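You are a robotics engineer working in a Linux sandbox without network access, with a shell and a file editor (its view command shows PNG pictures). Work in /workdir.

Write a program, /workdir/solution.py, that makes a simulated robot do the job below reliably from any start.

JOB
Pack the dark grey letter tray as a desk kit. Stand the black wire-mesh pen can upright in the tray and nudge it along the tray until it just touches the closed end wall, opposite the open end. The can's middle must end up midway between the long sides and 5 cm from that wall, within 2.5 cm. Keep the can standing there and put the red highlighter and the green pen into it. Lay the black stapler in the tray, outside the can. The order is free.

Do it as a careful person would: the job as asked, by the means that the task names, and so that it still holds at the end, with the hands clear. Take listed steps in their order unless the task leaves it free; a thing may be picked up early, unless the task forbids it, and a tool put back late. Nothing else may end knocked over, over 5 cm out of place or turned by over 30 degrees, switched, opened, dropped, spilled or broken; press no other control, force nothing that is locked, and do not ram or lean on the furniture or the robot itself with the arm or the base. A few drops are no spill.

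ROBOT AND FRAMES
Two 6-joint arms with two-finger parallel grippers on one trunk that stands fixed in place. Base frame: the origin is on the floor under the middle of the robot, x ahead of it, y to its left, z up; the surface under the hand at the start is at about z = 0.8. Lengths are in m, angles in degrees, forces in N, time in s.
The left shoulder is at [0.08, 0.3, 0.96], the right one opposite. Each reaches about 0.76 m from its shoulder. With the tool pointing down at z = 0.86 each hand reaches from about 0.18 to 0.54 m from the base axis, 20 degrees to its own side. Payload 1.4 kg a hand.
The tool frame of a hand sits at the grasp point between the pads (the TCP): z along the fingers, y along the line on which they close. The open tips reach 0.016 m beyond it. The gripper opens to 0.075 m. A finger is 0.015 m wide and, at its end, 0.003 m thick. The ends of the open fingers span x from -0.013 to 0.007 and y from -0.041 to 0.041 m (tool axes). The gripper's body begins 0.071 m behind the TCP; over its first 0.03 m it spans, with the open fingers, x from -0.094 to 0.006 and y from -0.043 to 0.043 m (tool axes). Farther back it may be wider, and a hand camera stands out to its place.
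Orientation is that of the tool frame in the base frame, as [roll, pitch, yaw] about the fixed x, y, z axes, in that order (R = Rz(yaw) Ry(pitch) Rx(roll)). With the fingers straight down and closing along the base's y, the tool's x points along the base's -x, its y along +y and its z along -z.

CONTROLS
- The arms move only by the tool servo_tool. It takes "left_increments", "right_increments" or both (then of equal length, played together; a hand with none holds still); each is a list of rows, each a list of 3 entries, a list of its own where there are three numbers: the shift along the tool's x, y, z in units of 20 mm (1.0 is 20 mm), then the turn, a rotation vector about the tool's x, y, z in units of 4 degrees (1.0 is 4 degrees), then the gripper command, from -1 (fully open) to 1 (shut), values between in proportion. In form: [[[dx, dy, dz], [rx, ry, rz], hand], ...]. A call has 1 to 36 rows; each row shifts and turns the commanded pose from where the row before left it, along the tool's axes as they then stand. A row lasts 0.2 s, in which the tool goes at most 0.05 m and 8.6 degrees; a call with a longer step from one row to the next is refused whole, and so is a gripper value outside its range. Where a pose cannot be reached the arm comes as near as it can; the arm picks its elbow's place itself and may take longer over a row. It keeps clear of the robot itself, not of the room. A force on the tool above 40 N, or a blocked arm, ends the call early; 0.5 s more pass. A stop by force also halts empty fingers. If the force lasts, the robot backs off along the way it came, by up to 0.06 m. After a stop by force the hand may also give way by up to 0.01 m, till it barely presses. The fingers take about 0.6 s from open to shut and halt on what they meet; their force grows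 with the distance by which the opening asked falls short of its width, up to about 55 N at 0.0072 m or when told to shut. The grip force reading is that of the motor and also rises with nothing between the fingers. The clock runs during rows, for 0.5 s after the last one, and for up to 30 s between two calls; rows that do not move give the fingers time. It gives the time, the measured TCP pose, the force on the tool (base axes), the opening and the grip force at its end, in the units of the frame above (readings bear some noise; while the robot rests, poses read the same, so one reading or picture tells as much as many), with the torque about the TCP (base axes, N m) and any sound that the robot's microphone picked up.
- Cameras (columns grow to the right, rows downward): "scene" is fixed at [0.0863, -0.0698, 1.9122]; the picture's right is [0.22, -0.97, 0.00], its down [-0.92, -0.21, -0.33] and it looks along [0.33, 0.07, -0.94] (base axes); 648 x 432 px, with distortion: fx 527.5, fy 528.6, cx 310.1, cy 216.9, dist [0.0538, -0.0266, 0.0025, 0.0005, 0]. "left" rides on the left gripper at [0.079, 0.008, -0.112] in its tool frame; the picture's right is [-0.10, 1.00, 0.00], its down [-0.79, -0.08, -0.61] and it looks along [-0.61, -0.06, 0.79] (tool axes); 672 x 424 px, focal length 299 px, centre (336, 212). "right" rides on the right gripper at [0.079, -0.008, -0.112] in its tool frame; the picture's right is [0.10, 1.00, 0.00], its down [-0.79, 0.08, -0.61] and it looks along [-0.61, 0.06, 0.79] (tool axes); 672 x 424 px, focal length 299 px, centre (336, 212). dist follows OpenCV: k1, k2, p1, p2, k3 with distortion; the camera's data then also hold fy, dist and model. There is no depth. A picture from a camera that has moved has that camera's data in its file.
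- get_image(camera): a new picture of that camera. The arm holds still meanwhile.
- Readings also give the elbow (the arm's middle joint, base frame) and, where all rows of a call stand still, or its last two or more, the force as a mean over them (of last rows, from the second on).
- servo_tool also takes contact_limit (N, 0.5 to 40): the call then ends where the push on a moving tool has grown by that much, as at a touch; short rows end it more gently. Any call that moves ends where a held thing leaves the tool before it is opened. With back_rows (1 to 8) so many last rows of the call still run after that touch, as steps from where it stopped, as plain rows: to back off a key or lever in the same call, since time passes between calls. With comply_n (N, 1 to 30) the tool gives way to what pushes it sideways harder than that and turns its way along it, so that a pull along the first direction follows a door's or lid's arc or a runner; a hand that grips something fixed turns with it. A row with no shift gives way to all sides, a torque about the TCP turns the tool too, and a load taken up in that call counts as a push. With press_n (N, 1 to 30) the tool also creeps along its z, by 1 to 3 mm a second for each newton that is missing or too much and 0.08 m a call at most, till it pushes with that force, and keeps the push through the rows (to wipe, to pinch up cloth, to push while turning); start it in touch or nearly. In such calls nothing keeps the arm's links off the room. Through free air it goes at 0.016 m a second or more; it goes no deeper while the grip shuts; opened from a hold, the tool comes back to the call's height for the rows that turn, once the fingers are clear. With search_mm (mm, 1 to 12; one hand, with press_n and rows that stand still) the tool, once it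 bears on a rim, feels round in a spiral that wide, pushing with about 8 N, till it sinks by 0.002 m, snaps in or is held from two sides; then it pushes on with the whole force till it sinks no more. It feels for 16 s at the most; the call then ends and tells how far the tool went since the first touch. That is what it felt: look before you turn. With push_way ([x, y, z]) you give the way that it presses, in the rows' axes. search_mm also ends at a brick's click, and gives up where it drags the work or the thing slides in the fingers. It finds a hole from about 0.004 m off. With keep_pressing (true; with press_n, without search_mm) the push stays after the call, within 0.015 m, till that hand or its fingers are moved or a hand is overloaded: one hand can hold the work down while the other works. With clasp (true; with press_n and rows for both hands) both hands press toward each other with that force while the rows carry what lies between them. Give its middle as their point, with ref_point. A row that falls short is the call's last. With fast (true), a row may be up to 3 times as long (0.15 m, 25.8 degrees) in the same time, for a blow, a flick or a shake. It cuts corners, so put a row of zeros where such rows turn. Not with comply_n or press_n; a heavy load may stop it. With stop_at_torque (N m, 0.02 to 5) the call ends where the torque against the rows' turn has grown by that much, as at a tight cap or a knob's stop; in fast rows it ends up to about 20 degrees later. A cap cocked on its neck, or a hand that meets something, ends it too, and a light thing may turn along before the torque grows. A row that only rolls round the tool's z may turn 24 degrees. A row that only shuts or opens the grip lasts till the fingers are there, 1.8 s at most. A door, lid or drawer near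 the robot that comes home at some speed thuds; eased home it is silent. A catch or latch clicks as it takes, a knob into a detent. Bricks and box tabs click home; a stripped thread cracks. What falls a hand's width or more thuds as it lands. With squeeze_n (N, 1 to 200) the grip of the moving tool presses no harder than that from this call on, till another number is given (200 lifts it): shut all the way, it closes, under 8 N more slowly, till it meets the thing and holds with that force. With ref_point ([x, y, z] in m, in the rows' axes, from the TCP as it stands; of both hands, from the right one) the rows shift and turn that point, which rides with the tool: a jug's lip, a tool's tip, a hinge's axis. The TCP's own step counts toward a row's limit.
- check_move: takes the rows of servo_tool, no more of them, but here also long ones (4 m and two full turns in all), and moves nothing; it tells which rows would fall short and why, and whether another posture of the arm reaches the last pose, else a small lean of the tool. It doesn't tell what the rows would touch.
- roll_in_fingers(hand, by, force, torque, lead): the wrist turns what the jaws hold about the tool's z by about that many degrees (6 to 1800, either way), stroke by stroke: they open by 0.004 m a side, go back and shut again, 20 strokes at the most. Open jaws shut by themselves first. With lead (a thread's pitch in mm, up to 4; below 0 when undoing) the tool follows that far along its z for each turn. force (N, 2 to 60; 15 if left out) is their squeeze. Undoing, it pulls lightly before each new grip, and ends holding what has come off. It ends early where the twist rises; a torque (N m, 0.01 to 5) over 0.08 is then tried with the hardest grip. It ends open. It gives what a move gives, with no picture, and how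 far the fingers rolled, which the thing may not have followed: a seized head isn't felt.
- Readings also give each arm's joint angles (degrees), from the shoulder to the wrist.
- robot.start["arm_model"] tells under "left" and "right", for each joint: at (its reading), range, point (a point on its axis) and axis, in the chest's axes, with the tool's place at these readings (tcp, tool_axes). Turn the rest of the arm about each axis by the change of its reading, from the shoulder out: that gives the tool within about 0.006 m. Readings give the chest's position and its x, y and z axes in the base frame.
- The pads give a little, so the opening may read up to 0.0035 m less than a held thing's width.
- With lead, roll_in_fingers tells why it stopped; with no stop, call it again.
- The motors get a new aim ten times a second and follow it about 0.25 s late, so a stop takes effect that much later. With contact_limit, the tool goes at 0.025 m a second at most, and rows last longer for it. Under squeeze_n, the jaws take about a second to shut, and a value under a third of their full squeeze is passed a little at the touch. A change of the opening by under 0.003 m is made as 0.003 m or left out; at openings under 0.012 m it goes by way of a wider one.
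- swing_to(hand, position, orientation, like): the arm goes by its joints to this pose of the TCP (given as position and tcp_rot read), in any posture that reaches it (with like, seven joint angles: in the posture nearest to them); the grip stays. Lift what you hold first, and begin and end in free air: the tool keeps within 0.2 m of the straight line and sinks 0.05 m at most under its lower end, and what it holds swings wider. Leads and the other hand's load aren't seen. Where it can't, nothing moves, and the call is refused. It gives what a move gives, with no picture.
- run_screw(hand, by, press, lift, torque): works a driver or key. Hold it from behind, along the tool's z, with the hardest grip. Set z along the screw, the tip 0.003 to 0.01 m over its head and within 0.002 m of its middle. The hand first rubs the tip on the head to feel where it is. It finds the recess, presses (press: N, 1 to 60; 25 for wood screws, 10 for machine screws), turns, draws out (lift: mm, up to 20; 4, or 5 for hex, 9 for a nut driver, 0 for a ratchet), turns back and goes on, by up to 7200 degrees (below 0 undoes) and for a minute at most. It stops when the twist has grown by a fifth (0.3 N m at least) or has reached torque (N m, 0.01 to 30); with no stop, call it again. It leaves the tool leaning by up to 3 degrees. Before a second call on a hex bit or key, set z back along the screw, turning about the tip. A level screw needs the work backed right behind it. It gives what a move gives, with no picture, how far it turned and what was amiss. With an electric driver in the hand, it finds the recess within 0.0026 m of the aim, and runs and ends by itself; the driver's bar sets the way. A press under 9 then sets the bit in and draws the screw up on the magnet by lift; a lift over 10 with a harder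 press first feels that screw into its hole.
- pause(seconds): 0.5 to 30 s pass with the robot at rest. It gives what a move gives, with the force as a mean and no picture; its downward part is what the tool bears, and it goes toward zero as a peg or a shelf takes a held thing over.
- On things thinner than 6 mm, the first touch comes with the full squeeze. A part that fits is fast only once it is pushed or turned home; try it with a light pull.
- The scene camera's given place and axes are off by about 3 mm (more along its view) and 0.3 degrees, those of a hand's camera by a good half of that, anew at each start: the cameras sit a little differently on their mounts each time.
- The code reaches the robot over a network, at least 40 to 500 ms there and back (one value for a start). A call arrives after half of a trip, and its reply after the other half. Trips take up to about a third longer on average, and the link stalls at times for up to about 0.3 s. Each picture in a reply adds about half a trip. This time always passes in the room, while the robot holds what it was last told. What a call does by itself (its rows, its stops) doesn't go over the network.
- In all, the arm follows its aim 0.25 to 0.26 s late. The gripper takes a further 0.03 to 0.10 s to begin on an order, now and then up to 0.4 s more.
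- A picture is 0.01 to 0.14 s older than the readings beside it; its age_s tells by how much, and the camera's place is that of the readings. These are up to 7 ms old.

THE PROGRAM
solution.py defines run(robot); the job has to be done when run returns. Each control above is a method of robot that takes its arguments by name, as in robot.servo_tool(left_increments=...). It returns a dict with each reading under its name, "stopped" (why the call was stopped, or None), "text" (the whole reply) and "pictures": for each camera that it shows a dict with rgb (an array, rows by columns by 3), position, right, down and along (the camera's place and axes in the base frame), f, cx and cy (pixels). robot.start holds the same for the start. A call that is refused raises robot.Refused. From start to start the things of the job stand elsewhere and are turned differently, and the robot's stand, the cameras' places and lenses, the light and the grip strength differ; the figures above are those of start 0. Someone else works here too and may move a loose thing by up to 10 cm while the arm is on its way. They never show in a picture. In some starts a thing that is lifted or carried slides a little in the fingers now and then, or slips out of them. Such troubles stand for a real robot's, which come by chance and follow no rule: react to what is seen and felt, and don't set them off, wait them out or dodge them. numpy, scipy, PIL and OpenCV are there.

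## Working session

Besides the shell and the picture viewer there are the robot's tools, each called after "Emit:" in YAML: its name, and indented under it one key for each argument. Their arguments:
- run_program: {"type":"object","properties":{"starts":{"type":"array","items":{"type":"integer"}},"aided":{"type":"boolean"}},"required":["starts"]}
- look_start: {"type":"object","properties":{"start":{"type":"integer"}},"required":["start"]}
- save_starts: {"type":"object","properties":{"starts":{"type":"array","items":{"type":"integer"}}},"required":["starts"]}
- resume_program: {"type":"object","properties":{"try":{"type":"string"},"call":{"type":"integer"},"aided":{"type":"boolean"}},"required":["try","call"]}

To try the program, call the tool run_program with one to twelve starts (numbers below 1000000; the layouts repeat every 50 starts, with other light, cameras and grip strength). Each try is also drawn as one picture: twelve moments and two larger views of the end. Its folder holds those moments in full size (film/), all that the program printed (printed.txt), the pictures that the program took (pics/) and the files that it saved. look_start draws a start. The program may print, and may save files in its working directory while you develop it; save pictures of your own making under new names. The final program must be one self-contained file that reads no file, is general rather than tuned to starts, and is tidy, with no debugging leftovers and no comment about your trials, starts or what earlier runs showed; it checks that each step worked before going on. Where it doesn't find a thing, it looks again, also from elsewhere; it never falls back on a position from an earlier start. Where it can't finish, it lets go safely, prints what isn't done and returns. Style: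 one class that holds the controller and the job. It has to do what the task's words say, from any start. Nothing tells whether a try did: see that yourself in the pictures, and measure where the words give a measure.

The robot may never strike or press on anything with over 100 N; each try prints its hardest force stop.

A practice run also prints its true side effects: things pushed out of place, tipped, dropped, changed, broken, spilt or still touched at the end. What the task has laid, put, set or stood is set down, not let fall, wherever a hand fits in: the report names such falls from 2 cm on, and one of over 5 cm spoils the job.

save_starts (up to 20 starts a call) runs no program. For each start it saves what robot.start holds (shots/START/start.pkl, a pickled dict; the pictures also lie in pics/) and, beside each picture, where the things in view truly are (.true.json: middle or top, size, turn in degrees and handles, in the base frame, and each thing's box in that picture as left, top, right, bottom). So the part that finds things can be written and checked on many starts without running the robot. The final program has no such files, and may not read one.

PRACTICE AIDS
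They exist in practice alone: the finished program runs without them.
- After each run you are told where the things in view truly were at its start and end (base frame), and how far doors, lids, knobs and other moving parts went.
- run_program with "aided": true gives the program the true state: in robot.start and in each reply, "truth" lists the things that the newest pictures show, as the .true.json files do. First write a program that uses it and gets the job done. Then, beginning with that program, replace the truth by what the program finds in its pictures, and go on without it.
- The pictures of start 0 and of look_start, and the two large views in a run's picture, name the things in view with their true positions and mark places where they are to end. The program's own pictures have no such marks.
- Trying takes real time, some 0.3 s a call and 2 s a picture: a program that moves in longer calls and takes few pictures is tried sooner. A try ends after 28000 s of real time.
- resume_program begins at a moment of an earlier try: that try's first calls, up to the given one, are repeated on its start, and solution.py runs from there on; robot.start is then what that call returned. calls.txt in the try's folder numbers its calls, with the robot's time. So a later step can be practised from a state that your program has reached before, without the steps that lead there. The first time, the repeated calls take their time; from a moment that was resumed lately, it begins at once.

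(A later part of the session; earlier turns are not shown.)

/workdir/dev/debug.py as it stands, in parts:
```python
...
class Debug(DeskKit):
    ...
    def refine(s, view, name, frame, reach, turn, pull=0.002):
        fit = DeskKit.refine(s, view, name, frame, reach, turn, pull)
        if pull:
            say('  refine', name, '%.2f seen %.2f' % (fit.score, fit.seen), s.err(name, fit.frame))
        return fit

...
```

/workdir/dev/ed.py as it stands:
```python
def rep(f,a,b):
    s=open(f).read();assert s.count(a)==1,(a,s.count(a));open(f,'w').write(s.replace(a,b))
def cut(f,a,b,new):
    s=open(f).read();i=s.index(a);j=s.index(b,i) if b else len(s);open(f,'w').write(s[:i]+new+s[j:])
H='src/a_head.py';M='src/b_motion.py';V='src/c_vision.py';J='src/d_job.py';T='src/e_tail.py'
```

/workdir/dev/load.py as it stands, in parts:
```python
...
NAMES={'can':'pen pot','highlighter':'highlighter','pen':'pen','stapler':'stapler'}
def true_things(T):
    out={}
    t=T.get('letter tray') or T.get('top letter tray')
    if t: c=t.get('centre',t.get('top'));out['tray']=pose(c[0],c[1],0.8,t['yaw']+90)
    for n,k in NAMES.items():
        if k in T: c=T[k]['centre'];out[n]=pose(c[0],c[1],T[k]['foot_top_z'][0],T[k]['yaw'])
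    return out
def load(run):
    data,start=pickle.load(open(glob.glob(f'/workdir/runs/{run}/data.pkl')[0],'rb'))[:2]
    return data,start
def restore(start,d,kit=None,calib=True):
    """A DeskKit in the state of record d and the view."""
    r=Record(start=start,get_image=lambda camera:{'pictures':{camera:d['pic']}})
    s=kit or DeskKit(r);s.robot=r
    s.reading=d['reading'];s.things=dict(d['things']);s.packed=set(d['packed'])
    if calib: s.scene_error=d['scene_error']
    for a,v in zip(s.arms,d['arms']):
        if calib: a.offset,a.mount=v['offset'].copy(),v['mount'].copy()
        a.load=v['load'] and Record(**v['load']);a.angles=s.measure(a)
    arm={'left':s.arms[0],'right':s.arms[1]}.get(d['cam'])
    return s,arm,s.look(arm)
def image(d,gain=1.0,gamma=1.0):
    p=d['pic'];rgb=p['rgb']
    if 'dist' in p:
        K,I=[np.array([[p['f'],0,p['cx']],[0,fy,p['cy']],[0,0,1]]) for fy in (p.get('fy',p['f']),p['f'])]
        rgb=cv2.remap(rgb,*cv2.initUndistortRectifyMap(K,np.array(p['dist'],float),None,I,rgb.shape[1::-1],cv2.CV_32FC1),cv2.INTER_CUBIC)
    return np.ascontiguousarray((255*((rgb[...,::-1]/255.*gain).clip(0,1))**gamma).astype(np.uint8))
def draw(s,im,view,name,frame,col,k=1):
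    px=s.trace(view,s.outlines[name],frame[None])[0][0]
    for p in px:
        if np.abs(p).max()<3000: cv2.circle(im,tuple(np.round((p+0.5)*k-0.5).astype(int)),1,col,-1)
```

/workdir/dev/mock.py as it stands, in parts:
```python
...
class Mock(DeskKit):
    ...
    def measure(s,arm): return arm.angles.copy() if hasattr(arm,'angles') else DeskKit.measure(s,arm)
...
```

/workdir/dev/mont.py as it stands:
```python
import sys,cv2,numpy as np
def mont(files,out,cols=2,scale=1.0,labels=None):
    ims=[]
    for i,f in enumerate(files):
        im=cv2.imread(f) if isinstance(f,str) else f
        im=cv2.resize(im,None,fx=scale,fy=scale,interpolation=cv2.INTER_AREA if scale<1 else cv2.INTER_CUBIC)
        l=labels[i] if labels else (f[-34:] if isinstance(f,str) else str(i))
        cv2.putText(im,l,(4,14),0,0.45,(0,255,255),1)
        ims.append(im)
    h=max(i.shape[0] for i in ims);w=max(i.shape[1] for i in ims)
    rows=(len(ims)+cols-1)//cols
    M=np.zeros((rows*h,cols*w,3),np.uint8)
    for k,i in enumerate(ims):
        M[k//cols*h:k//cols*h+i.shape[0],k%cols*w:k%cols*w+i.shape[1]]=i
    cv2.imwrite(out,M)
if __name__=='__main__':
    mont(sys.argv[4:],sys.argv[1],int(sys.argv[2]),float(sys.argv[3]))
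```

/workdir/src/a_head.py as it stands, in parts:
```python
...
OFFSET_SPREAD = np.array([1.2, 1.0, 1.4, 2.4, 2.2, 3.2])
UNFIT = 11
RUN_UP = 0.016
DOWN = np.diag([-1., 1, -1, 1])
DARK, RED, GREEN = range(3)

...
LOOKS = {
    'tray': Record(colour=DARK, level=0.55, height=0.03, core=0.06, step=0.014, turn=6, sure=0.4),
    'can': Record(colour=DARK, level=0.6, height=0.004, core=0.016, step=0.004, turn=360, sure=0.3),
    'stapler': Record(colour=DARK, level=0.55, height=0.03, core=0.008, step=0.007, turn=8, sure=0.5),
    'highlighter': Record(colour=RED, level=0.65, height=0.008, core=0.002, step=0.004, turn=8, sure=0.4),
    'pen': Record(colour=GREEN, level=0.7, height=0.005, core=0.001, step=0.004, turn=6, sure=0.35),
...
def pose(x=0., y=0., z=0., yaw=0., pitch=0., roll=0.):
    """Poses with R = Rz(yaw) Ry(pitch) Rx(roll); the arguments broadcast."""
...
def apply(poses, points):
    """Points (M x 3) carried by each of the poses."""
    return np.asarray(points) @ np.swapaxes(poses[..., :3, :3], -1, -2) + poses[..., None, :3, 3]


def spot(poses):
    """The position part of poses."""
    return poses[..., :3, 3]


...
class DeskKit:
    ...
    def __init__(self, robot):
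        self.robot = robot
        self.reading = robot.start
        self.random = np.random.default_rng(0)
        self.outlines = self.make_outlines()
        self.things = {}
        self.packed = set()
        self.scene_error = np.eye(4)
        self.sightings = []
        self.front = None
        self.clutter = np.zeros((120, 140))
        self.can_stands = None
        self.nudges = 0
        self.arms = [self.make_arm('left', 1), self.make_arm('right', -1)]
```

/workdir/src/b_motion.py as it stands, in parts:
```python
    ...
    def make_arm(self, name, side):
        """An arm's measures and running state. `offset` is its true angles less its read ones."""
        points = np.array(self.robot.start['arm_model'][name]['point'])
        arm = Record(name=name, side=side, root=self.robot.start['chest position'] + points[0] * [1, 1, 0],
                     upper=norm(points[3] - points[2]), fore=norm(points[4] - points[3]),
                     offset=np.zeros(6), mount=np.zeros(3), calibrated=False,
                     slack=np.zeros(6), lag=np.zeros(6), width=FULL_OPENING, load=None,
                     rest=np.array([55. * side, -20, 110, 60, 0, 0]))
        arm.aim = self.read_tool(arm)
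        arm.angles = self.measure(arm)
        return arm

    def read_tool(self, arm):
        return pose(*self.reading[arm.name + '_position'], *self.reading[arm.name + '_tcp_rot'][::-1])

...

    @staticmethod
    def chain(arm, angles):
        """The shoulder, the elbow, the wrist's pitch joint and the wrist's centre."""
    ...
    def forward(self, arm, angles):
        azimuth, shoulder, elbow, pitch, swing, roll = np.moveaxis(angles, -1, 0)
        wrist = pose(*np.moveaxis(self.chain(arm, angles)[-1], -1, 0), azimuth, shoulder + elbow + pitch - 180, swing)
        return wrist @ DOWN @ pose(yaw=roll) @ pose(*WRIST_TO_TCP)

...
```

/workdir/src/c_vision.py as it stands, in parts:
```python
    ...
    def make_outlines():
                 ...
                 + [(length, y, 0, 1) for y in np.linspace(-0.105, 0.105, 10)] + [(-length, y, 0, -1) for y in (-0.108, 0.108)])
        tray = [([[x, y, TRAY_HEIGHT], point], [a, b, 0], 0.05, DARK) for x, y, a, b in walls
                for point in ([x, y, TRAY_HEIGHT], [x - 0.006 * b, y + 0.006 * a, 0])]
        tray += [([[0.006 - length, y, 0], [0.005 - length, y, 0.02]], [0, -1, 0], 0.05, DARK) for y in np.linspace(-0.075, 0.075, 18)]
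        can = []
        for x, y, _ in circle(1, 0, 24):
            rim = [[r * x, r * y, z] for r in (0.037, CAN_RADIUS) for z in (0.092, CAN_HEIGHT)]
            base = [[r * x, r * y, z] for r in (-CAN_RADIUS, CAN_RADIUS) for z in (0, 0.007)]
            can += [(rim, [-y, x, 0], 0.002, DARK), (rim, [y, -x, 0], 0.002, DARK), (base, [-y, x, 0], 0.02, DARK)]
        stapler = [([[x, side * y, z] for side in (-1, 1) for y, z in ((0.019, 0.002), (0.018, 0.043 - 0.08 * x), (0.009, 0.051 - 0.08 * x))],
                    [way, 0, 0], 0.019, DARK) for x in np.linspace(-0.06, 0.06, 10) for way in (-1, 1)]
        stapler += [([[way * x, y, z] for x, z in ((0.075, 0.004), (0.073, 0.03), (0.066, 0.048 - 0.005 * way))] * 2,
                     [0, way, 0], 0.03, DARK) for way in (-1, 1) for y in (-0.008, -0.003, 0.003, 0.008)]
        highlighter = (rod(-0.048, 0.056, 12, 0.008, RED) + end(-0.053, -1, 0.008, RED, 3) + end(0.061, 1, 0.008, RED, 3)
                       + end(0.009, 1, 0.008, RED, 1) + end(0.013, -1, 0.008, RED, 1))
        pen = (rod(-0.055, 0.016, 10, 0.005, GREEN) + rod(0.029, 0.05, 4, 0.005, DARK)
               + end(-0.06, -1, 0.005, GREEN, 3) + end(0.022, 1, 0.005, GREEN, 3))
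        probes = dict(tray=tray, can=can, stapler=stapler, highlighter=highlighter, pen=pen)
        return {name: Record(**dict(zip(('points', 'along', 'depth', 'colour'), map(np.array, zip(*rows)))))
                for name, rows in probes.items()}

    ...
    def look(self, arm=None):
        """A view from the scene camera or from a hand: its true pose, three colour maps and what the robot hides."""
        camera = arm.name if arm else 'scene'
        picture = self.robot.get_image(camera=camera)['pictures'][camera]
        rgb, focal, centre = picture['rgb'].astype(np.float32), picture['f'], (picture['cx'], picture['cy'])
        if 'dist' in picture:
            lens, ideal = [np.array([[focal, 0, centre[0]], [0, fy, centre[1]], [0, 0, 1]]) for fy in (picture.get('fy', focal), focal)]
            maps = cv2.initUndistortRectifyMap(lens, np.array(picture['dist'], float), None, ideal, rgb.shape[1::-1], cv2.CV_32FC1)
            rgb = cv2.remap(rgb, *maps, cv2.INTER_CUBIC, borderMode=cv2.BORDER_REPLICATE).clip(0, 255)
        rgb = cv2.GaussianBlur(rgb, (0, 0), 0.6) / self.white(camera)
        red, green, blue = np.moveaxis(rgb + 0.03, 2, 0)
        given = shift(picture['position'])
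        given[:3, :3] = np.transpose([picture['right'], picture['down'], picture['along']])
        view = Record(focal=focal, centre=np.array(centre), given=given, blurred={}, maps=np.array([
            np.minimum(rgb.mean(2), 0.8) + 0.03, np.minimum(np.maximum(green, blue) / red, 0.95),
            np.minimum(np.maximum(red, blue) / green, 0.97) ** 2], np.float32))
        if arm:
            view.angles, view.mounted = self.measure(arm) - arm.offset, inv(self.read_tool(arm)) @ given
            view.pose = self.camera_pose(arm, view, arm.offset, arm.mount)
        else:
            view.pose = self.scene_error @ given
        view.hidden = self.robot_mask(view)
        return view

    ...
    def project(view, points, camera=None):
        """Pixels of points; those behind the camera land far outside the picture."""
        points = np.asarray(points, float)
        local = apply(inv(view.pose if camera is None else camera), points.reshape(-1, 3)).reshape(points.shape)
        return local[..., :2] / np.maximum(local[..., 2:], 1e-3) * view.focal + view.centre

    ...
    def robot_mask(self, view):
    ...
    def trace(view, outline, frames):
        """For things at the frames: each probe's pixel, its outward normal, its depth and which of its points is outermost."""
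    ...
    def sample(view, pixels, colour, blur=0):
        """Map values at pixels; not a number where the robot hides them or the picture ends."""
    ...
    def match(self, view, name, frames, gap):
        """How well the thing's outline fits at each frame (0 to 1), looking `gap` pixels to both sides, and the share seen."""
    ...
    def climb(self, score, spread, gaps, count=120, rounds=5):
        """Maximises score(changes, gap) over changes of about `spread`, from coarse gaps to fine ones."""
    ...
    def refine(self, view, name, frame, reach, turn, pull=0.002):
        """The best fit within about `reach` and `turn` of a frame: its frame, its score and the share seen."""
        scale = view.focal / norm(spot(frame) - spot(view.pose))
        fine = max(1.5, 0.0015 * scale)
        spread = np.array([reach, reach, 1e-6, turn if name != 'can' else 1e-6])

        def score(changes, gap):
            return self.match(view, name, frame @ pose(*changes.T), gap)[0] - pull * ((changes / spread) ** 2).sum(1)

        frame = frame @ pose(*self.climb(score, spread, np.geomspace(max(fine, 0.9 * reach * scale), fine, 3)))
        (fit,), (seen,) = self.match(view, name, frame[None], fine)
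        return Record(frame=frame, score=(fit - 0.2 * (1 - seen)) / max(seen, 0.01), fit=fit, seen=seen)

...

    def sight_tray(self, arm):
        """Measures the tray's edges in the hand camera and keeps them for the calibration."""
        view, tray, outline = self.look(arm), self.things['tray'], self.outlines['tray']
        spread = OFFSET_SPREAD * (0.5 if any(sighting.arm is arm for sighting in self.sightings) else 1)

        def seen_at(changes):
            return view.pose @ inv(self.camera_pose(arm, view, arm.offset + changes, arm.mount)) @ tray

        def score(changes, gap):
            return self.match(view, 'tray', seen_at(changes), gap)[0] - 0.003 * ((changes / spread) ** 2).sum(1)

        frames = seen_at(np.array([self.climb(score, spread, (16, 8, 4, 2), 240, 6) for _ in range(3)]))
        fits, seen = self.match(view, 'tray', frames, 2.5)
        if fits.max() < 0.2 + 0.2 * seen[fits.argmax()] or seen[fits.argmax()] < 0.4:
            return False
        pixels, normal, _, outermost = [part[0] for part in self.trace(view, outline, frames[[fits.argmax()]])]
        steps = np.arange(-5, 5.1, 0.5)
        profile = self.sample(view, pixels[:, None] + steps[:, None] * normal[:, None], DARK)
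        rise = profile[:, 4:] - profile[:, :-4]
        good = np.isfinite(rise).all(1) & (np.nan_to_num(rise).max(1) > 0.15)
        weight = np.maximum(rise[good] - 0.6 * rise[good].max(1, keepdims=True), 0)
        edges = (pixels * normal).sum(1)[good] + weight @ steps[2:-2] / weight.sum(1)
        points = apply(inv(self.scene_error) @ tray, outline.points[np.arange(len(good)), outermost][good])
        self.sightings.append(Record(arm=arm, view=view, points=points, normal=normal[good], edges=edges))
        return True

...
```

View /workdir/v/m.png

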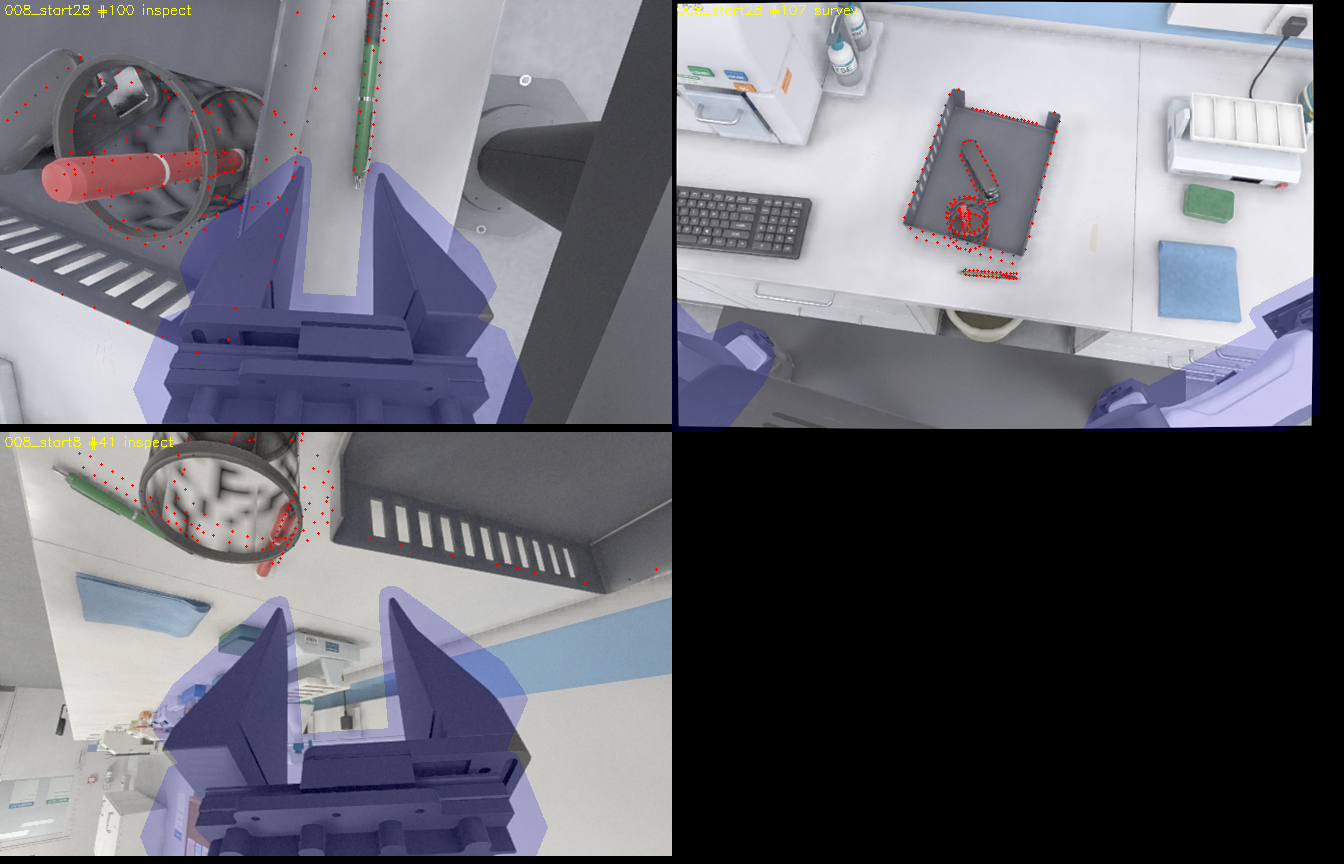

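```bash
cd /workdir && cp -r src src_v1 && python3 - <<'E'
import sys;sys.path.insert(0,'dev')
from ed import *
rep(H,"DARK, RED, GREEN = range(3)","DARK, BLACK, RED, GREEN = range(4)")
rep(H,"'can': Record(colour=DARK","'can': Record(colour=BLACK")
rep(H,"'stapler': Record(colour=DARK","'stapler': Record(colour=BLACK")
rep(H,"""        self.scene_error = np.eye(4)
        self.sightings = []
""","")
rep(M,"offset=np.zeros(6), mount=np.zeros(3), calibrated=False,","offset=np.zeros(6), doubt=np.diag(OFFSET_SPREAD ** 2), sighted=None,")
rep(V,"can += [(rim, [-y, x, 0], 0.002, DARK), (rim, [y, -x, 0], 0.002, DARK), (base, [-y, x, 0], 0.02, DARK)]","can += [(rim, [-y, x, 0], 0.002, BLACK), (rim, [y, -x, 0], 0.002, BLACK), (base, [-y, x, 0], 0.02, BLACK)]")
rep(V,"[way, 0, 0], 0.019, DARK)","[way, 0, 0], 0.019, BLACK)")
rep(V,"[0, way, 0], 0.03, DARK)","[0, way, 0], 0.03, BLACK)")
rep(V,"4, 0.005, DARK)","4, 0.005, BLACK)")
cut(V,"        view = Record(focal=focal","    @staticmethod\n    def project","""        light = np.minimum(rgb.mean(2), 0.8) + 0.03
        bluish = np.clip(0.3 + 5 * (2 * blue / (red + green) - 1), 0, 0.83)
        view = Record(focal=focal, centre=np.array(centre), pose=given, blurred={}, maps=np.array([
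            light, np.maximum(light, bluish), np.minimum(np.maximum(green, blue) / red, 0.95),
            np.minimum(np.maximum(red, blue) / green, 0.97) ** 2], np.float32))
        if arm:
            view.angles, view.mount = self.measure(arm) - arm.offset, inv(self.read_tool(arm)) @ given
            view.pose = self.camera_pose(arm, view, arm.offset)
        view.hidden = self.robot_mask(view)
        return view

    def camera_pose(self, arm, view, offset):
        return self.forward(arm, view.angles + offset) @ view.mount

""")
cut(V,"    def sight_tray(self, arm):",None,'''    def find_edges(self, view, name, frame):
        """The outline's points that lie near a clear edge, their normals and where along these the edge is."""
        outline = self.outlines[name]
        pixels, normal, _, outermost = [part[0] for part in self.trace(view, outline, frame[None])]
        steps = np.arange(-5, 5.1, 0.5)
        profile = self.sample(view, pixels[:, None] + steps[:, None] * normal[:, None], outline.colour[:, None])
        rise = profile[:, 4:] - profile[:, :-4]
        good = np.isfinite(rise).all(1) & (np.nan_to_num(rise).max(1) > 0.1)
        weight = np.maximum(rise[good] - 0.6 * rise[good].max(1, keepdims=True), 0)
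        return (outline.points[np.arange(len(good)), outermost][good], normal[good],
                (pixels * normal).sum(1)[good] + weight @ steps[2:-2] / weight.sum(1))

    def sight(self, arm, view, target='tray'):
        """Corrects the arm's offsets and the things' places by a hand's view. Returns each thing's fit.

        The offsets drift with the posture, so the doubt about them grows on the way from one sighting to the next.
        """
        away = 0 if arm.sighted is None else norm((view.angles - arm.sighted) * POSTURE_WEIGHTS)
        root = np.linalg.cholesky(arm.doubt + np.diag(OFFSET_DRIFT ** 2) * min(0.1 + away / 50, 2))
        frames = {name: frame for name, frame in self.standing().items() if self.match(view, name, frame[None], 2)[1] > 0.1}

        def warp(scaled):
            return view.pose @ inv(self.camera_pose(arm, view, arm.offset + scaled @ root.T))

        def score(scaled, gap):
            warps = warp(scaled)
            return sum(self.match(view, name, warps @ frame, gap)[0] * (1 if name in (target, 'tray') else 0.4)
                       for name, frame in frames.items()) - 0.004 * (scaled ** 2).sum(1)

        tries = np.array([self.climb(score, np.full(6, size), gaps, 200, 5)
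                          for size, gaps in ((1.5, (24, 12, 6, 3)), (1, (16, 8, 4, 2.5)), (0.7, (8, 5, 3, 2.5)))])
        scaled = tries[score(tries, 3).argmax()]
        fits = {name: self.refine(view, name, warp(scaled) @ frame, 0.002, 1, 0.01) for name, frame in frames.items()}
        edges = {name: self.find_edges(view, name, fit.frame) for name, fit in fits.items() if fit.sure}
        if sum(len(points) for points, _, _ in edges.values()) < 12:
            return fits

        def places(values):
            return {name: frames[name] @ pose(*change * [0.002, 0.002, 0.0007, 0.3 if name == 'tray' else 1.5])
                    for name, change in zip(edges, values[6:].reshape(-1, 4))}

        def misses(values):
            camera, rows = self.camera_pose(arm, view, arm.offset + root @ values[:6]), [values]
            for (points, normal, found), frame in zip(edges.values(), places(values).values()):
                miss = (self.project(view, apply(frame, points), camera) * normal).sum(1) - found
                rows.append(miss / (1 + (miss / 2) ** 2) ** 0.35 / 2.5)
            return np.concatenate(rows)

        best = least_squares(misses, np.r_[scaled, np.zeros(4 * len(edges))], max_nfev=20)
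        self.things.update(places(best.x))
        arm.offset, arm.angles = arm.offset + root @ best.x[:6], arm.angles + root @ best.x[:6]
        arm.doubt, arm.sighted = root @ inv(best.jac.T @ best.jac)[:6, :6] @ root.T, view.angles
        view.pose = self.camera_pose(arm, view, arm.offset)
        return fits

    def standing(self):
        """The things that rest on the table or in the tray."""
        held = [arm.load.name for arm in self.arms if arm.load]
        return {name: frame for name, frame in self.things.items() if name not in held and frame[2, 2] > 0.99}
''')
rep(V,"""        return Record(frame=frame, score=(fit - 0.2 * (1 - seen)) / max(seen, 0.01), fit=fit, seen=seen)""","""        score = (fit - 0.2 * (1 - seen)) / max(seen, 0.01)
        return Record(frame=frame, score=score, fit=fit, seen=seen, sure=score > LOOKS[name].sure and seen > 0.12)""")
rep(H,"UNFIT = 11","OFFSET_DRIFT = np.array([0.5, 0.5, 0.6, 0.8, 0.8, 1.0])\nPOSTURE_WEIGHTS = np.array([1, 1, 1, 0.6, 0.6, 0.4])\nUNFIT = 11")
rep('dev/load.py',"    if calib: s.scene_error=d['scene_error']\n","")
rep('dev/load.py',"a.offset,a.mount=v['offset'].copy(),v['mount'].copy()","a.offset=v['offset'].copy()")
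E
cat > dev/s6.py <<'E'
from load import *
import os
out=[]
for f in sorted(sum([glob.glob(f'runs/{a}/data.pkl') for a in sys.argv[1:]],[])):
    run=f.split('/')[1];data,start=load(run);s=None;last={};print('==',run)
    ims=[];lab=[]
    for d in data:
        if d['cam']=='scene': continue
        s,arm,v=restore(start,d,s,calib=s is None)
        if arm.name in last and norm(last[arm.name]-v.angles)<4: continue
        last[arm.name]=v.angles
        s.things={n:fr for n,fr in true_things(d['truth']).items() if n=='tray' or d['truth'][NAMES[n]].get('tilt',0)<5}
        T=dict(s.things);t0=time.time()
        before=s.forward(arm,s.measure(arm));o0=arm.offset.copy()
        fits=s.sight(arm,v)
        after=s.forward(arm,s.measure(arm));raw=s.forward(arm,v.angles)
        print(d['call'],arm.name[0],d['tag'][:3],v.angles.round().astype(int),'off',arm.offset.round(1),'jump',((spot(after)-spot(before))*1e3).round(),'tot',((spot(after)-spot(raw))*1e3).round(),' '.join('%s %.2f/%.1f'%(n[:3],x.score,x.seen) for n,x in fits.items()))
        out.append((run,arm.name,v.angles,arm.offset.copy(),arm.doubt.copy()))
        im=image(d,1,0.6)
        for n,fr in T.items(): draw(s,im,v,n,fr,(0,0,255))
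        ims.append(im);lab.append(f"#{d['call']}")
    mont(ims,f'v/{run}.png',3,0.7,lab)
E
export OMP_NUM_THREADS=1 OPENBLAS_NUM_THREADS=1; (python3 dev/s6.py 007_start0 007_start1 008_start8 > /tmp/a.txt & python3 dev/s6.py 008_start17 008_start21 008_start28 007_start3 >/tmp/b.txt; wait); cat /tmp/a.txt /tmp/b.txt
```

```text
== 007_start0
8 r sig [ 64  46  59  35 -36  57] off [ 1.6 -0.2  0.1 -0.5 -0.8  1.8] jump [-11.  10.   4.] tot [-11.  10.   4.] tra 0.51/0.9
10 r sig [21 43 56 51 27 11] off [ 1.4 -1.2  0.3 -1.  -0.4  1. ] jump [ 1. -1.  8.] tot [-4. 12. 10.] tra 0.65/0.7
12 r sig [44 53 36 62  1 32] off [ 1.4 -1.4  0.6 -0.5 -0.5  1.2] jump [-2. -2. -1.] tot [-9.  9. 10.] tra 0.43/0.8
14 r ins [15 41 52 59 -3  4] off [ 0.3 -1.3  1.8 -1.5  0.7  1.1] jump [ 2. -6. -5.] tot [-1.  5.  3.] tra 0.57/0.5 can 0.49/0.8
31 r rel [34 35 58 63 -4  5] off [ 0.1 -2.   2.8 -2.4  1.4  0.6] jump [-0.  1.  1.] tot [-3.  5.  3.] tra 0.48/0.7 can 0.42/0.8 sta 0.45/0.6
36 l sig [-35  38  46  78  12 -43] off [-0.5 -0.  -0.4 -0.5 -0.9 -0.7] jump [-1. -8.  2.] tot [-1. -8.  2.] tra 0.57/0.8 can 0.55/0.9 hig 0.78/0.1
38 l sig [-38  39  51  73  25  -5] off [-0.3  0.1 -0.4 -0.5 -1.4 -0.1] jump [ 0.  0. -2.] tot [-1. -8. -1.] tra 0.67/0.6 can 0.58/0.8 hig 0.61/1.0
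40 l sig [-36  39  45  80  14 -44] off [-0.5  0.1 -0.7 -0.2 -1.3 -0.3] jump [-1. -1.  2.] tot [-2. -8.  2.] tra 0.54/0.8 can 0.51/0.9 hig 0.66/0.2
42 l ins [-38  51  35  66   6  -9] off [-0.4  0.3 -0.7 -0.3 -0.9  0.2] jump [ 2.  2. -1.] tot [-1. -7.  2.] tra 0.69/0.3 can 0.51/0.8 hig 0.68/0.5
53 l ins [-32  51  40  48   0   3] off [-0.3  0.2 -0.5 -0.4 -0.9  0.3] jump [1. 1. 0.] tot [-0. -7.  2.] tra 0.81/0.1 can 0.67/0.7
55 l ins [-39  53  37  51  -3   7] off [-0.3  0.3 -0.4 -0.4 -1.   0.5] jump [-1. -0. -1.] tot [-2. -6.  1.] can 0.76/0.5 hig 0.75/0.2
71 l rel [-13  44  47  54   5  -4] off [-0.  -0.3 -0.3 -0.3 -1.5  0.1] jump [-0.  1.  4.] tot [ 1. -5.  5.] tra 0.77/0.4 can 0.53/0.5
90 l ins [-16   5 111  54 -13  49] off [ 0.  -2.5  2.2 -1.8 -1.6  0.3] jump [-5.  2. -0.] tot [-3. -4.  3.] tra 0.57/0.3 hig 0.59/1.0 pen 0.56/0.4 sta 0.73/0.8
105 l rel [-13  52  42  60   1   0] off [ 0.1 -2.   2.5 -1.6 -2.4  0.6] jump [-3. -0. -6.] tot [-2. -5.  6.] tra 0.72/0.4 can 0.57/0.7 sta 0.42/0.6
109 r ins [18 40 71 70 -1 66] off [ 0.  -1.8  2.9 -2.7  1.2  0.5] jump [ 1. -1. -2.] tot [-1.  4.  1.] tra 0.32/0.2 hig 0.64/1.0
122 r rel [35 40 74 69 -2  1] off [ 0.1 -1.7  2.9 -2.7  1.2  0.4] jump [ 0.  0. -1.] tot [-3.  3. -1.] hig 0.62/1.0 pen 0.58/1.0
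128 l ins [-69  57  47  77  26  77] off [ 0.1 -1.5  2.7 -2.  -2.9  0.2] jump [-1. -0. -6.] tot [-6. -1. -6.] hig 0.68/1.0 pen 0.66/1.0
144 l rel [  2  26  91   6 -12   8] off [ 0.8 -1.9  2.6 -2.4 -2.6  0.3] jump [2. 8. 7.] tot [-4.  0.  7.] tra 0.71/0.4 can 0.64/0.4 sta -0.00/0.0
149 l ins [ -20   18  115   44  -21 -103] off [ 0.9 -1.8  2.3 -2.8 -2.   0.7] jump [ 3.  1. -1.] tot [0. 1. 5.] tra 0.40/0.2 pen 0.64/0.9 sta 0.48/0.6
164 l rel [ -3  19 101  -4   6  -1] off [ 0.9 -1.7  2.3 -2.7 -2.   0.4] jump [-0. -0. -1.] tot [-3.  3.  7.] tra 0.68/0.2
== 007_start1
8 r sig [ 48  49  52  37 -23  26] off [ 0.4  0.7  0.7 -2.7 -1.2  0.7] jump [ 3.  6. -5.] tot [ 3.  6. -5.] tra 0.73/0.8 can 0.14/0.1
10 r sig [ 22  37  66  43  16 -31] off [-0.2 -1.9  3.3 -2.9  0.7  1. ] jump [-9. -3.  7.] tot [-2.  1.  2.] tra 0.49/0.8 can 0.73/0.3 pen 0.56/0.7 sta 0.53/1.0
12 r sig [18 40 39 74 15 56] off [-0.1 -2.2  3.5 -2.9  0.7  1.3] jump [-1. -0.  2.] tot [0. 1. 5.] tra 0.76/0.8 can 0.84/0.3 hig 0.75/0.4
14 r ins [10 54 40 39 -8  7] off [-0.2 -1.7  3.9 -3.5  0.8  1.9] jump [ 1.  1. -6.] tot [1. 2. 0.] tra 0.60/0.3 can 0.66/0.6
28 r rel [31 41 66 13 -9  7] off [-0.  -1.6  4.  -4.3  0.2  0.6] jump [ 2. -0.  0.] tot [-1.  0.  1.] tra 0.65/0.6 can 0.81/0.4
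33 l sig [ -9  39  64  39 -36  26] off [ 1.1 -0.  -0.2  1.8 -0.5 -2. ] jump [-4.  9. -1.] tot [-4.  9. -1.] tra 0.56/0.8 can 0.52/0.8 hig 0.54/0.8
35 l sig [-43  51  41  68  32 -58] off [ 1.   0.1 -0.4  2.  -0.6 -0.9] jump [-2.  0. -1.] tot [-0. 11. -2.] tra 0.67/0.7 can 0.58/1.0
37 l sig [-25  41  45  61   1   1] off [ 0.9  0.8 -1.   2.  -0.8 -1.2] jump [ 1. -3. -3.] tot [-2.  6. -5.] tra 0.79/0.7 can 0.53/0.9 hig 0.70/0.2
54 l ins [-23  21  97  65  49 -94] off [ 0.9  0.8 -1.   2.  -0.8 -1.2] jump [0. 0. 0.] tot [-2.  5. -2.] sta 0.50/0.6
== 008_start8
8 r sig [ 54  47  37  68 -15  55] off [ 0.7 -0.2 -0.2 -1.9 -0.1 -3. ] jump [-1.  8.  6.] tot [-1.  8.  6.] tra 0.65/0.7 hig 0.00/0.0
10 r sig [ 26  47  43  56  22 -27] off [ 1.  -0.6  0.2 -1.9 -0.4 -3.7] jump [-1.  0.  1.] tot [4. 9. 7.] tra 0.58/0.7 sta 0.58/0.5
12 r sig [ 54  38  44  75 -31 -42] off [ 1.3 -0.4  0.8 -2.1 -0.4 -2.5] jump [-3.  2. -4.] tot [-2. 12.  3.] tra 0.75/0.8 sta 0.79/0.3
14 r ins [ 10  21 106 -12  -5   6] off [ 1.3 -0.4  0.8 -2.1 -0.4 -2.5] jump [0. 0. 0.] tot [-0. 10.  5.] tra 0.29/0.1 can 0.88/0.1
18 r ins [ 9 49 37 68 -2  8] off [ 0.6 -0.4  0.7 -1.7 -0.3 -2.8] jump [-0. -7. -1.] tot [4. 3. 1.] tra 0.35/0.4 can 0.53/0.8
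31 r rel [41 24 76 61 -2  9] off [ 0.9 -0.8  1.9 -3.8 -0.1 -2.8] jump [ 1.  5. -1.] tot [ 3.  9. -1.] tra 0.66/0.6 can 0.51/0.8 hig 0.60/0.4 sta 0.60/1.0
35 l sig [-10  38  46  68  -7  13] off [ 0.7 -0.1  0.1  2.9 -1.8 -1.9] jump [-13.   2.  -3.] tot [-13.   2.  -3.] tra 0.67/0.6 hig 0.43/1.0
41 l ins [-41  24  81  37  -1   6] off [ 1.9  1.6 -1.1  3.1 -2.6 -0.4] jump [ 9.  4. -7.] tot [ -0.  11. -12.] tra 0.83/0.3 can 0.46/0.8 hig 0.46/1.0 pen 0.53/1.0
== 007_start3
7 l sig [-28  37  58  72  40  12] off [-0.2 -0.3 -0.4  0.4  1.1  0.6] jump [0. 1. 7.] tot [0. 1. 7.] tra 0.71/0.8
9 l sig [-29  45  38  77  10 -66] off [-0.5 -0.1 -0.3  0.6  1.8  0.5] jump [-1.  0. -2.] tot [-1.  2.  2.] tra 0.46/0.8 can 0.57/0.8 sta 0.59/0.3
11 l sig [-18  41  36  74  33  37] off [-0.7 -0.3 -0.5  0.8  1.3  0.1] jump [-1. -4.  1.] tot [-3. -3.  6.] tra 0.87/0.7
13 l ins [-24  65  27  24   8  -5] off [-0.2  0.  -0.3  0.7  1.6  0.9] jump [ 3.  7. -5.] tot [-1.  3.  0.] can 0.67/0.4
23 l ins [-25  65  39   3   9  -3] off [-0.2  0.   0.   0.3  1.7  1.1] jump [ 0.  1. -1.] tot [-0.  3. -1.] can 0.60/0.5
27 l ins [-24  65  29  23   8  -5] off [-0.3  0.  -0.   0.2  1.7  1.1] jump [-0. -1.  0.] tot [-0.  2. -1.] can 0.65/0.4
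33 l ins [-25  63  41   2   9  -4] off [-0.3  0.1 -0.   0.2  1.8  1.2] jump [ 0.  1. -0.] tot [-0.  2. -1.] can 0.62/0.5
37 l ins [-24  65  28  24   8  -5] off [-0.3  0.  -0.1  0.2  1.7  1.1] jump [-0. -1.  1.] tot [-0.  2. -0.] can 0.64/0.5
61 l ins [-24  66  25  26   8  -5] off [-0.3  0.1 -0.1  0.2  1.7  1. ] jump [ 0. -0. -0.] tot [-0.  2. -1.] can 0.67/0.4
65 l ins [-24  64  29  24   8  -5] off [-0.3  0.1 -0.1  0.2  1.7  1. ] jump [ 0.  0. -0.] tot [-0.  2. -1.] can 0.70/0.4
== 008_start17
7 r sig [ 53  49  53  37 -23  26] off [ 0.5  0.6  0.4 -1.3 -2.3  1.9] jump [ 2.  2. -4.] tot [ 2.  2. -4.] tra 0.58/0.8 can 0.05/0.2
9 r sig [ 17  50  49  44  37 -15] off [ 0.4 -0.5  0.7 -0.6 -1.4  2.8] jump [-5.  1.  8.] tot [-1.  2.  0.] tra 0.47/0.8 can 0.58/0.5
11 r sig [36 49 44 49  6 -5] off [ 0.4 -0.4  0.8 -0.6 -2.   2.3] jump [ 1. -2. -1.] tot [-0.  0. -0.] tra 0.60/0.7
13 r ins [18 48 53 27  8 -8] off [ 0.6 -0.1  0.9 -1.3 -1.9  3.2] jump [ 1.  3. -1.] tot [ 0.  3. -2.] tra 0.60/0.5 can 0.74/0.5
30 r rel [40 52 41 37  8 -8] off [ 0.7  0.2  1.3 -2.  -2.3  2.5] jump [ 1.  1. -4.] tot [ 0.  5. -6.] tra 0.55/0.4 can 0.66/0.5
35 l sig [ -9  45  53  49 -22   8] off [ 0.8 -0.9 -0.3 -0.2 -1.3  0.1] jump [ 2.  4. 11.] tot [ 2.  4. 11.] tra 0.77/0.6 can 0.65/0.4
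37 l sig [-40  52  39  73  32 -59] off [ 0.4 -0.9  1.3 -0.9 -0.6 -1.7] jump [-2. -2. -7.] tot [1. 0. 1.] tra 0.45/0.7 can 0.51/0.8
39 l sig [-21  39  62  45  15  65] off [-0.4 -1.7  1.6 -1.3 -0.4 -1.3] jump [-1. -7.  7.] tot [-3. -5.  8.] tra 0.61/0.8 can 0.52/0.4
58 l ins [  7 -16 135  38 -36  53] off [ 0.  -2.3  1.8 -2.8 -1.9 -1.1] jump [ 5. -2.  5.] tot [ 2. -5.  5.] tra 0.41/0.9 can 0.21/0.7 hig 0.34/1.0 pen 0.58/1.0 sta 0.63/0.5
75 l rel [-16  56  45  30  -5   7] off [ 0.4 -1.4  2.  -2.4 -1.5 -0.4] jump [  0.   7. -12.] tot [ 2. -0.  8.] tra 0.79/0.5 sta 0.26/0.4
80 r ins [ 20  22 107  50  24  89] off [ 0.2 -0.3  1.3 -1.9 -1.7  2.8] jump [ 2. -1.  4.] tot [ 3. -2. -6.] tra 0.44/0.2 can 0.36/0.1 hig 0.64/1.0 pen 0.71/0.5
89 r rel [19 19 95 67 25 87] off [ 0.4  0.1  0.9 -1.4 -1.5  2.7] jump [-1.  1. -0.] tot [ 3. -0. -7.] tra 0.38/0.3 can 0.60/0.2 hig 0.62/1.0 pen 0.69/0.7
95 r ins [ 20  24 104  53  25  88] off [ 0.1  0.   0.9 -1.4 -1.5  2.7] jump [ 1. -1.  0.] tot [ 3. -2. -6.] tra 0.42/0.2 hig 0.64/1.0 pen 0.71/0.5
109 r rel [44 32 85 -1 -4 -1] off [ 0.2  0.1  1.2 -1.8 -1.   2.3] jump [-1.  1. -2.] tot [-1.  1. -4.] tra 0.52/0.3 can 0.61/0.4 sta 0.18/0.4
115 l ins [-48  46  60  71  11  56] off [ 0.3 -1.3  2.4 -2.5 -1.6 -0.7] jump [-2.  0. -3.] tot [-2. -2. -3.] tra 0.54/0.2 pen 0.72/0.8
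128 l rel [-26   3 137 -40   7   1] off [ 0.3 -1.3  2.4 -2.5 -1.6 -0.7] jump [0. 0. 0.] tot [-7.  0.  2.] 
== 008_start21
8 r sig [ 10  50  37  54  32 -29] off [ 0.5  0.3  0.9  3.  -2.1  0.9] jump [-12.  -2. -15.] tot [-12.  -2. -15.] tra 0.50/0.9
10 r sig [ 48  49  52  35 -21  25] off [ 0.5  0.3  0.9  3.  -2.1  0.9] jump [0. 0. 0.] tot [ -9. -10. -14.] tra 0.38/0.8
12 r sig [29 39 73  7  0 11] off [ 0.2  0.   0.9  3.1 -2.3  0.5] jump [ 2. -4.  2.] tot [ -8. -10. -17.] tra 0.51/0.8
14 r ins [14 26 93 -3 -2  2] off [ 0.6  1.  -1.1  4.3 -1.9  0.5] jump [3. 6. 2.] tot [ -7.  -1. -15.] tra 0.44/0.5 can 0.80/0.3
== 008_start28
7 r sig [ 25  39  52  68   7 -26] off [-0.2 -0.3 -0.2 -0.4  0.1 -2.9] jump [ 4. -2.  4.] tot [ 4. -2.  4.] tra 0.79/0.6 sta 0.30/0.2
9 r sig [45 38 47 80 -9 22] off [ 0.3 -0.5  0.4 -0.8 -0.2 -2.3] jump [-2.  2. -2.] tot [1. 1. 2.] tra 0.75/0.7 can 0.45/0.5
11 r sig [  8  44  39  77  10 -62] off [ 0.1 -0.4  0.8 -1.1  0.7 -2.7] jump [ 0.  1. -2.] tot [4. 2. 1.] tra 0.69/0.8 can 0.44/0.7 pen -0.00/0.5 sta 0.37/1.0
13 r ins [11 43 46 72  3 -4] off [-0.5 -0.3  0.9 -1.5  0.7 -2.7] jump [ 2. -4. -1.] tot [ 4. -3. -1.] tra 0.64/0.4 can 0.47/0.8
15 r ins [ 3 47 39 76  1 -1] off [-0.3 -0.2  1.  -1.5  0.8 -2.7] jump [-0.  2. -1.] tot [ 4. -2. -2.] tra 0.68/0.4 can 0.45/0.9
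31 r rel [31 45 42 75  1 -1] off [ 0.1 -0.8  1.4 -1.7 -0.1 -3. ] jump [-1. -0.  2.] tot [ 3. -0.  0.] tra 0.69/0.6 can 0.35/0.9
47 r ins [ 66  44  55  64   9 -20] off [ 0.1 -0.8  1.4 -1.7 -0.1 -3. ] jump [0. 0. 0.] tot [3. 2. 0.] sta 0.43/0.8
56 r rel [ 67  50  30  80   7 -18] off [ 0.2 -0.7  1.4 -1.5 -0.  -3.1] jump [-1. -0. -0.] tot [2. 3. 0.] sta 0.57/0.6
62 r ins [ 67  44  55  63   7 -17] off [ 0.1 -0.8  1.5 -1.5 -0.1 -3.3] jump [ 1. -1.  0.] tot [ 3.  1. -0.] sta 0.56/0.8
78 r rel [32 51 41 61  0  4] off [-0.1 -0.7  1.4 -1.7  0.  -3. ] jump [1. 0. 0.] tot [ 4. -1.  1.] tra 0.75/0.5 sta 0.33/0.7
82 r ins [-30   8 124  49  23  86] off [-0.3 -0.8  1.6 -1.4 -0.4 -2.9] jump [-3. -1. -1.] tot [-5.  0. -3.] hig 0.64/0.9
95 r rel [ 46  -1 126  -7 -12   8] off [ 0.1 -1.2  1.8 -2.2 -0.2 -2.7] jump [-2.  4.  4.] tot [-1. -3.  3.] tra 0.66/0.3 can 0.64/0.2 sta 0.09/0.1
100 r ins [ 64  50  64  81 -23 -20] off [ 0.2 -0.7  1.5 -2.7  0.6 -3.5] jump [-1.  3. -3.] tot [ 2.  5. -4.] tra 0.55/0.2 can 0.37/0.9 pen 0.66/0.9 sta 0.33/0.7
```

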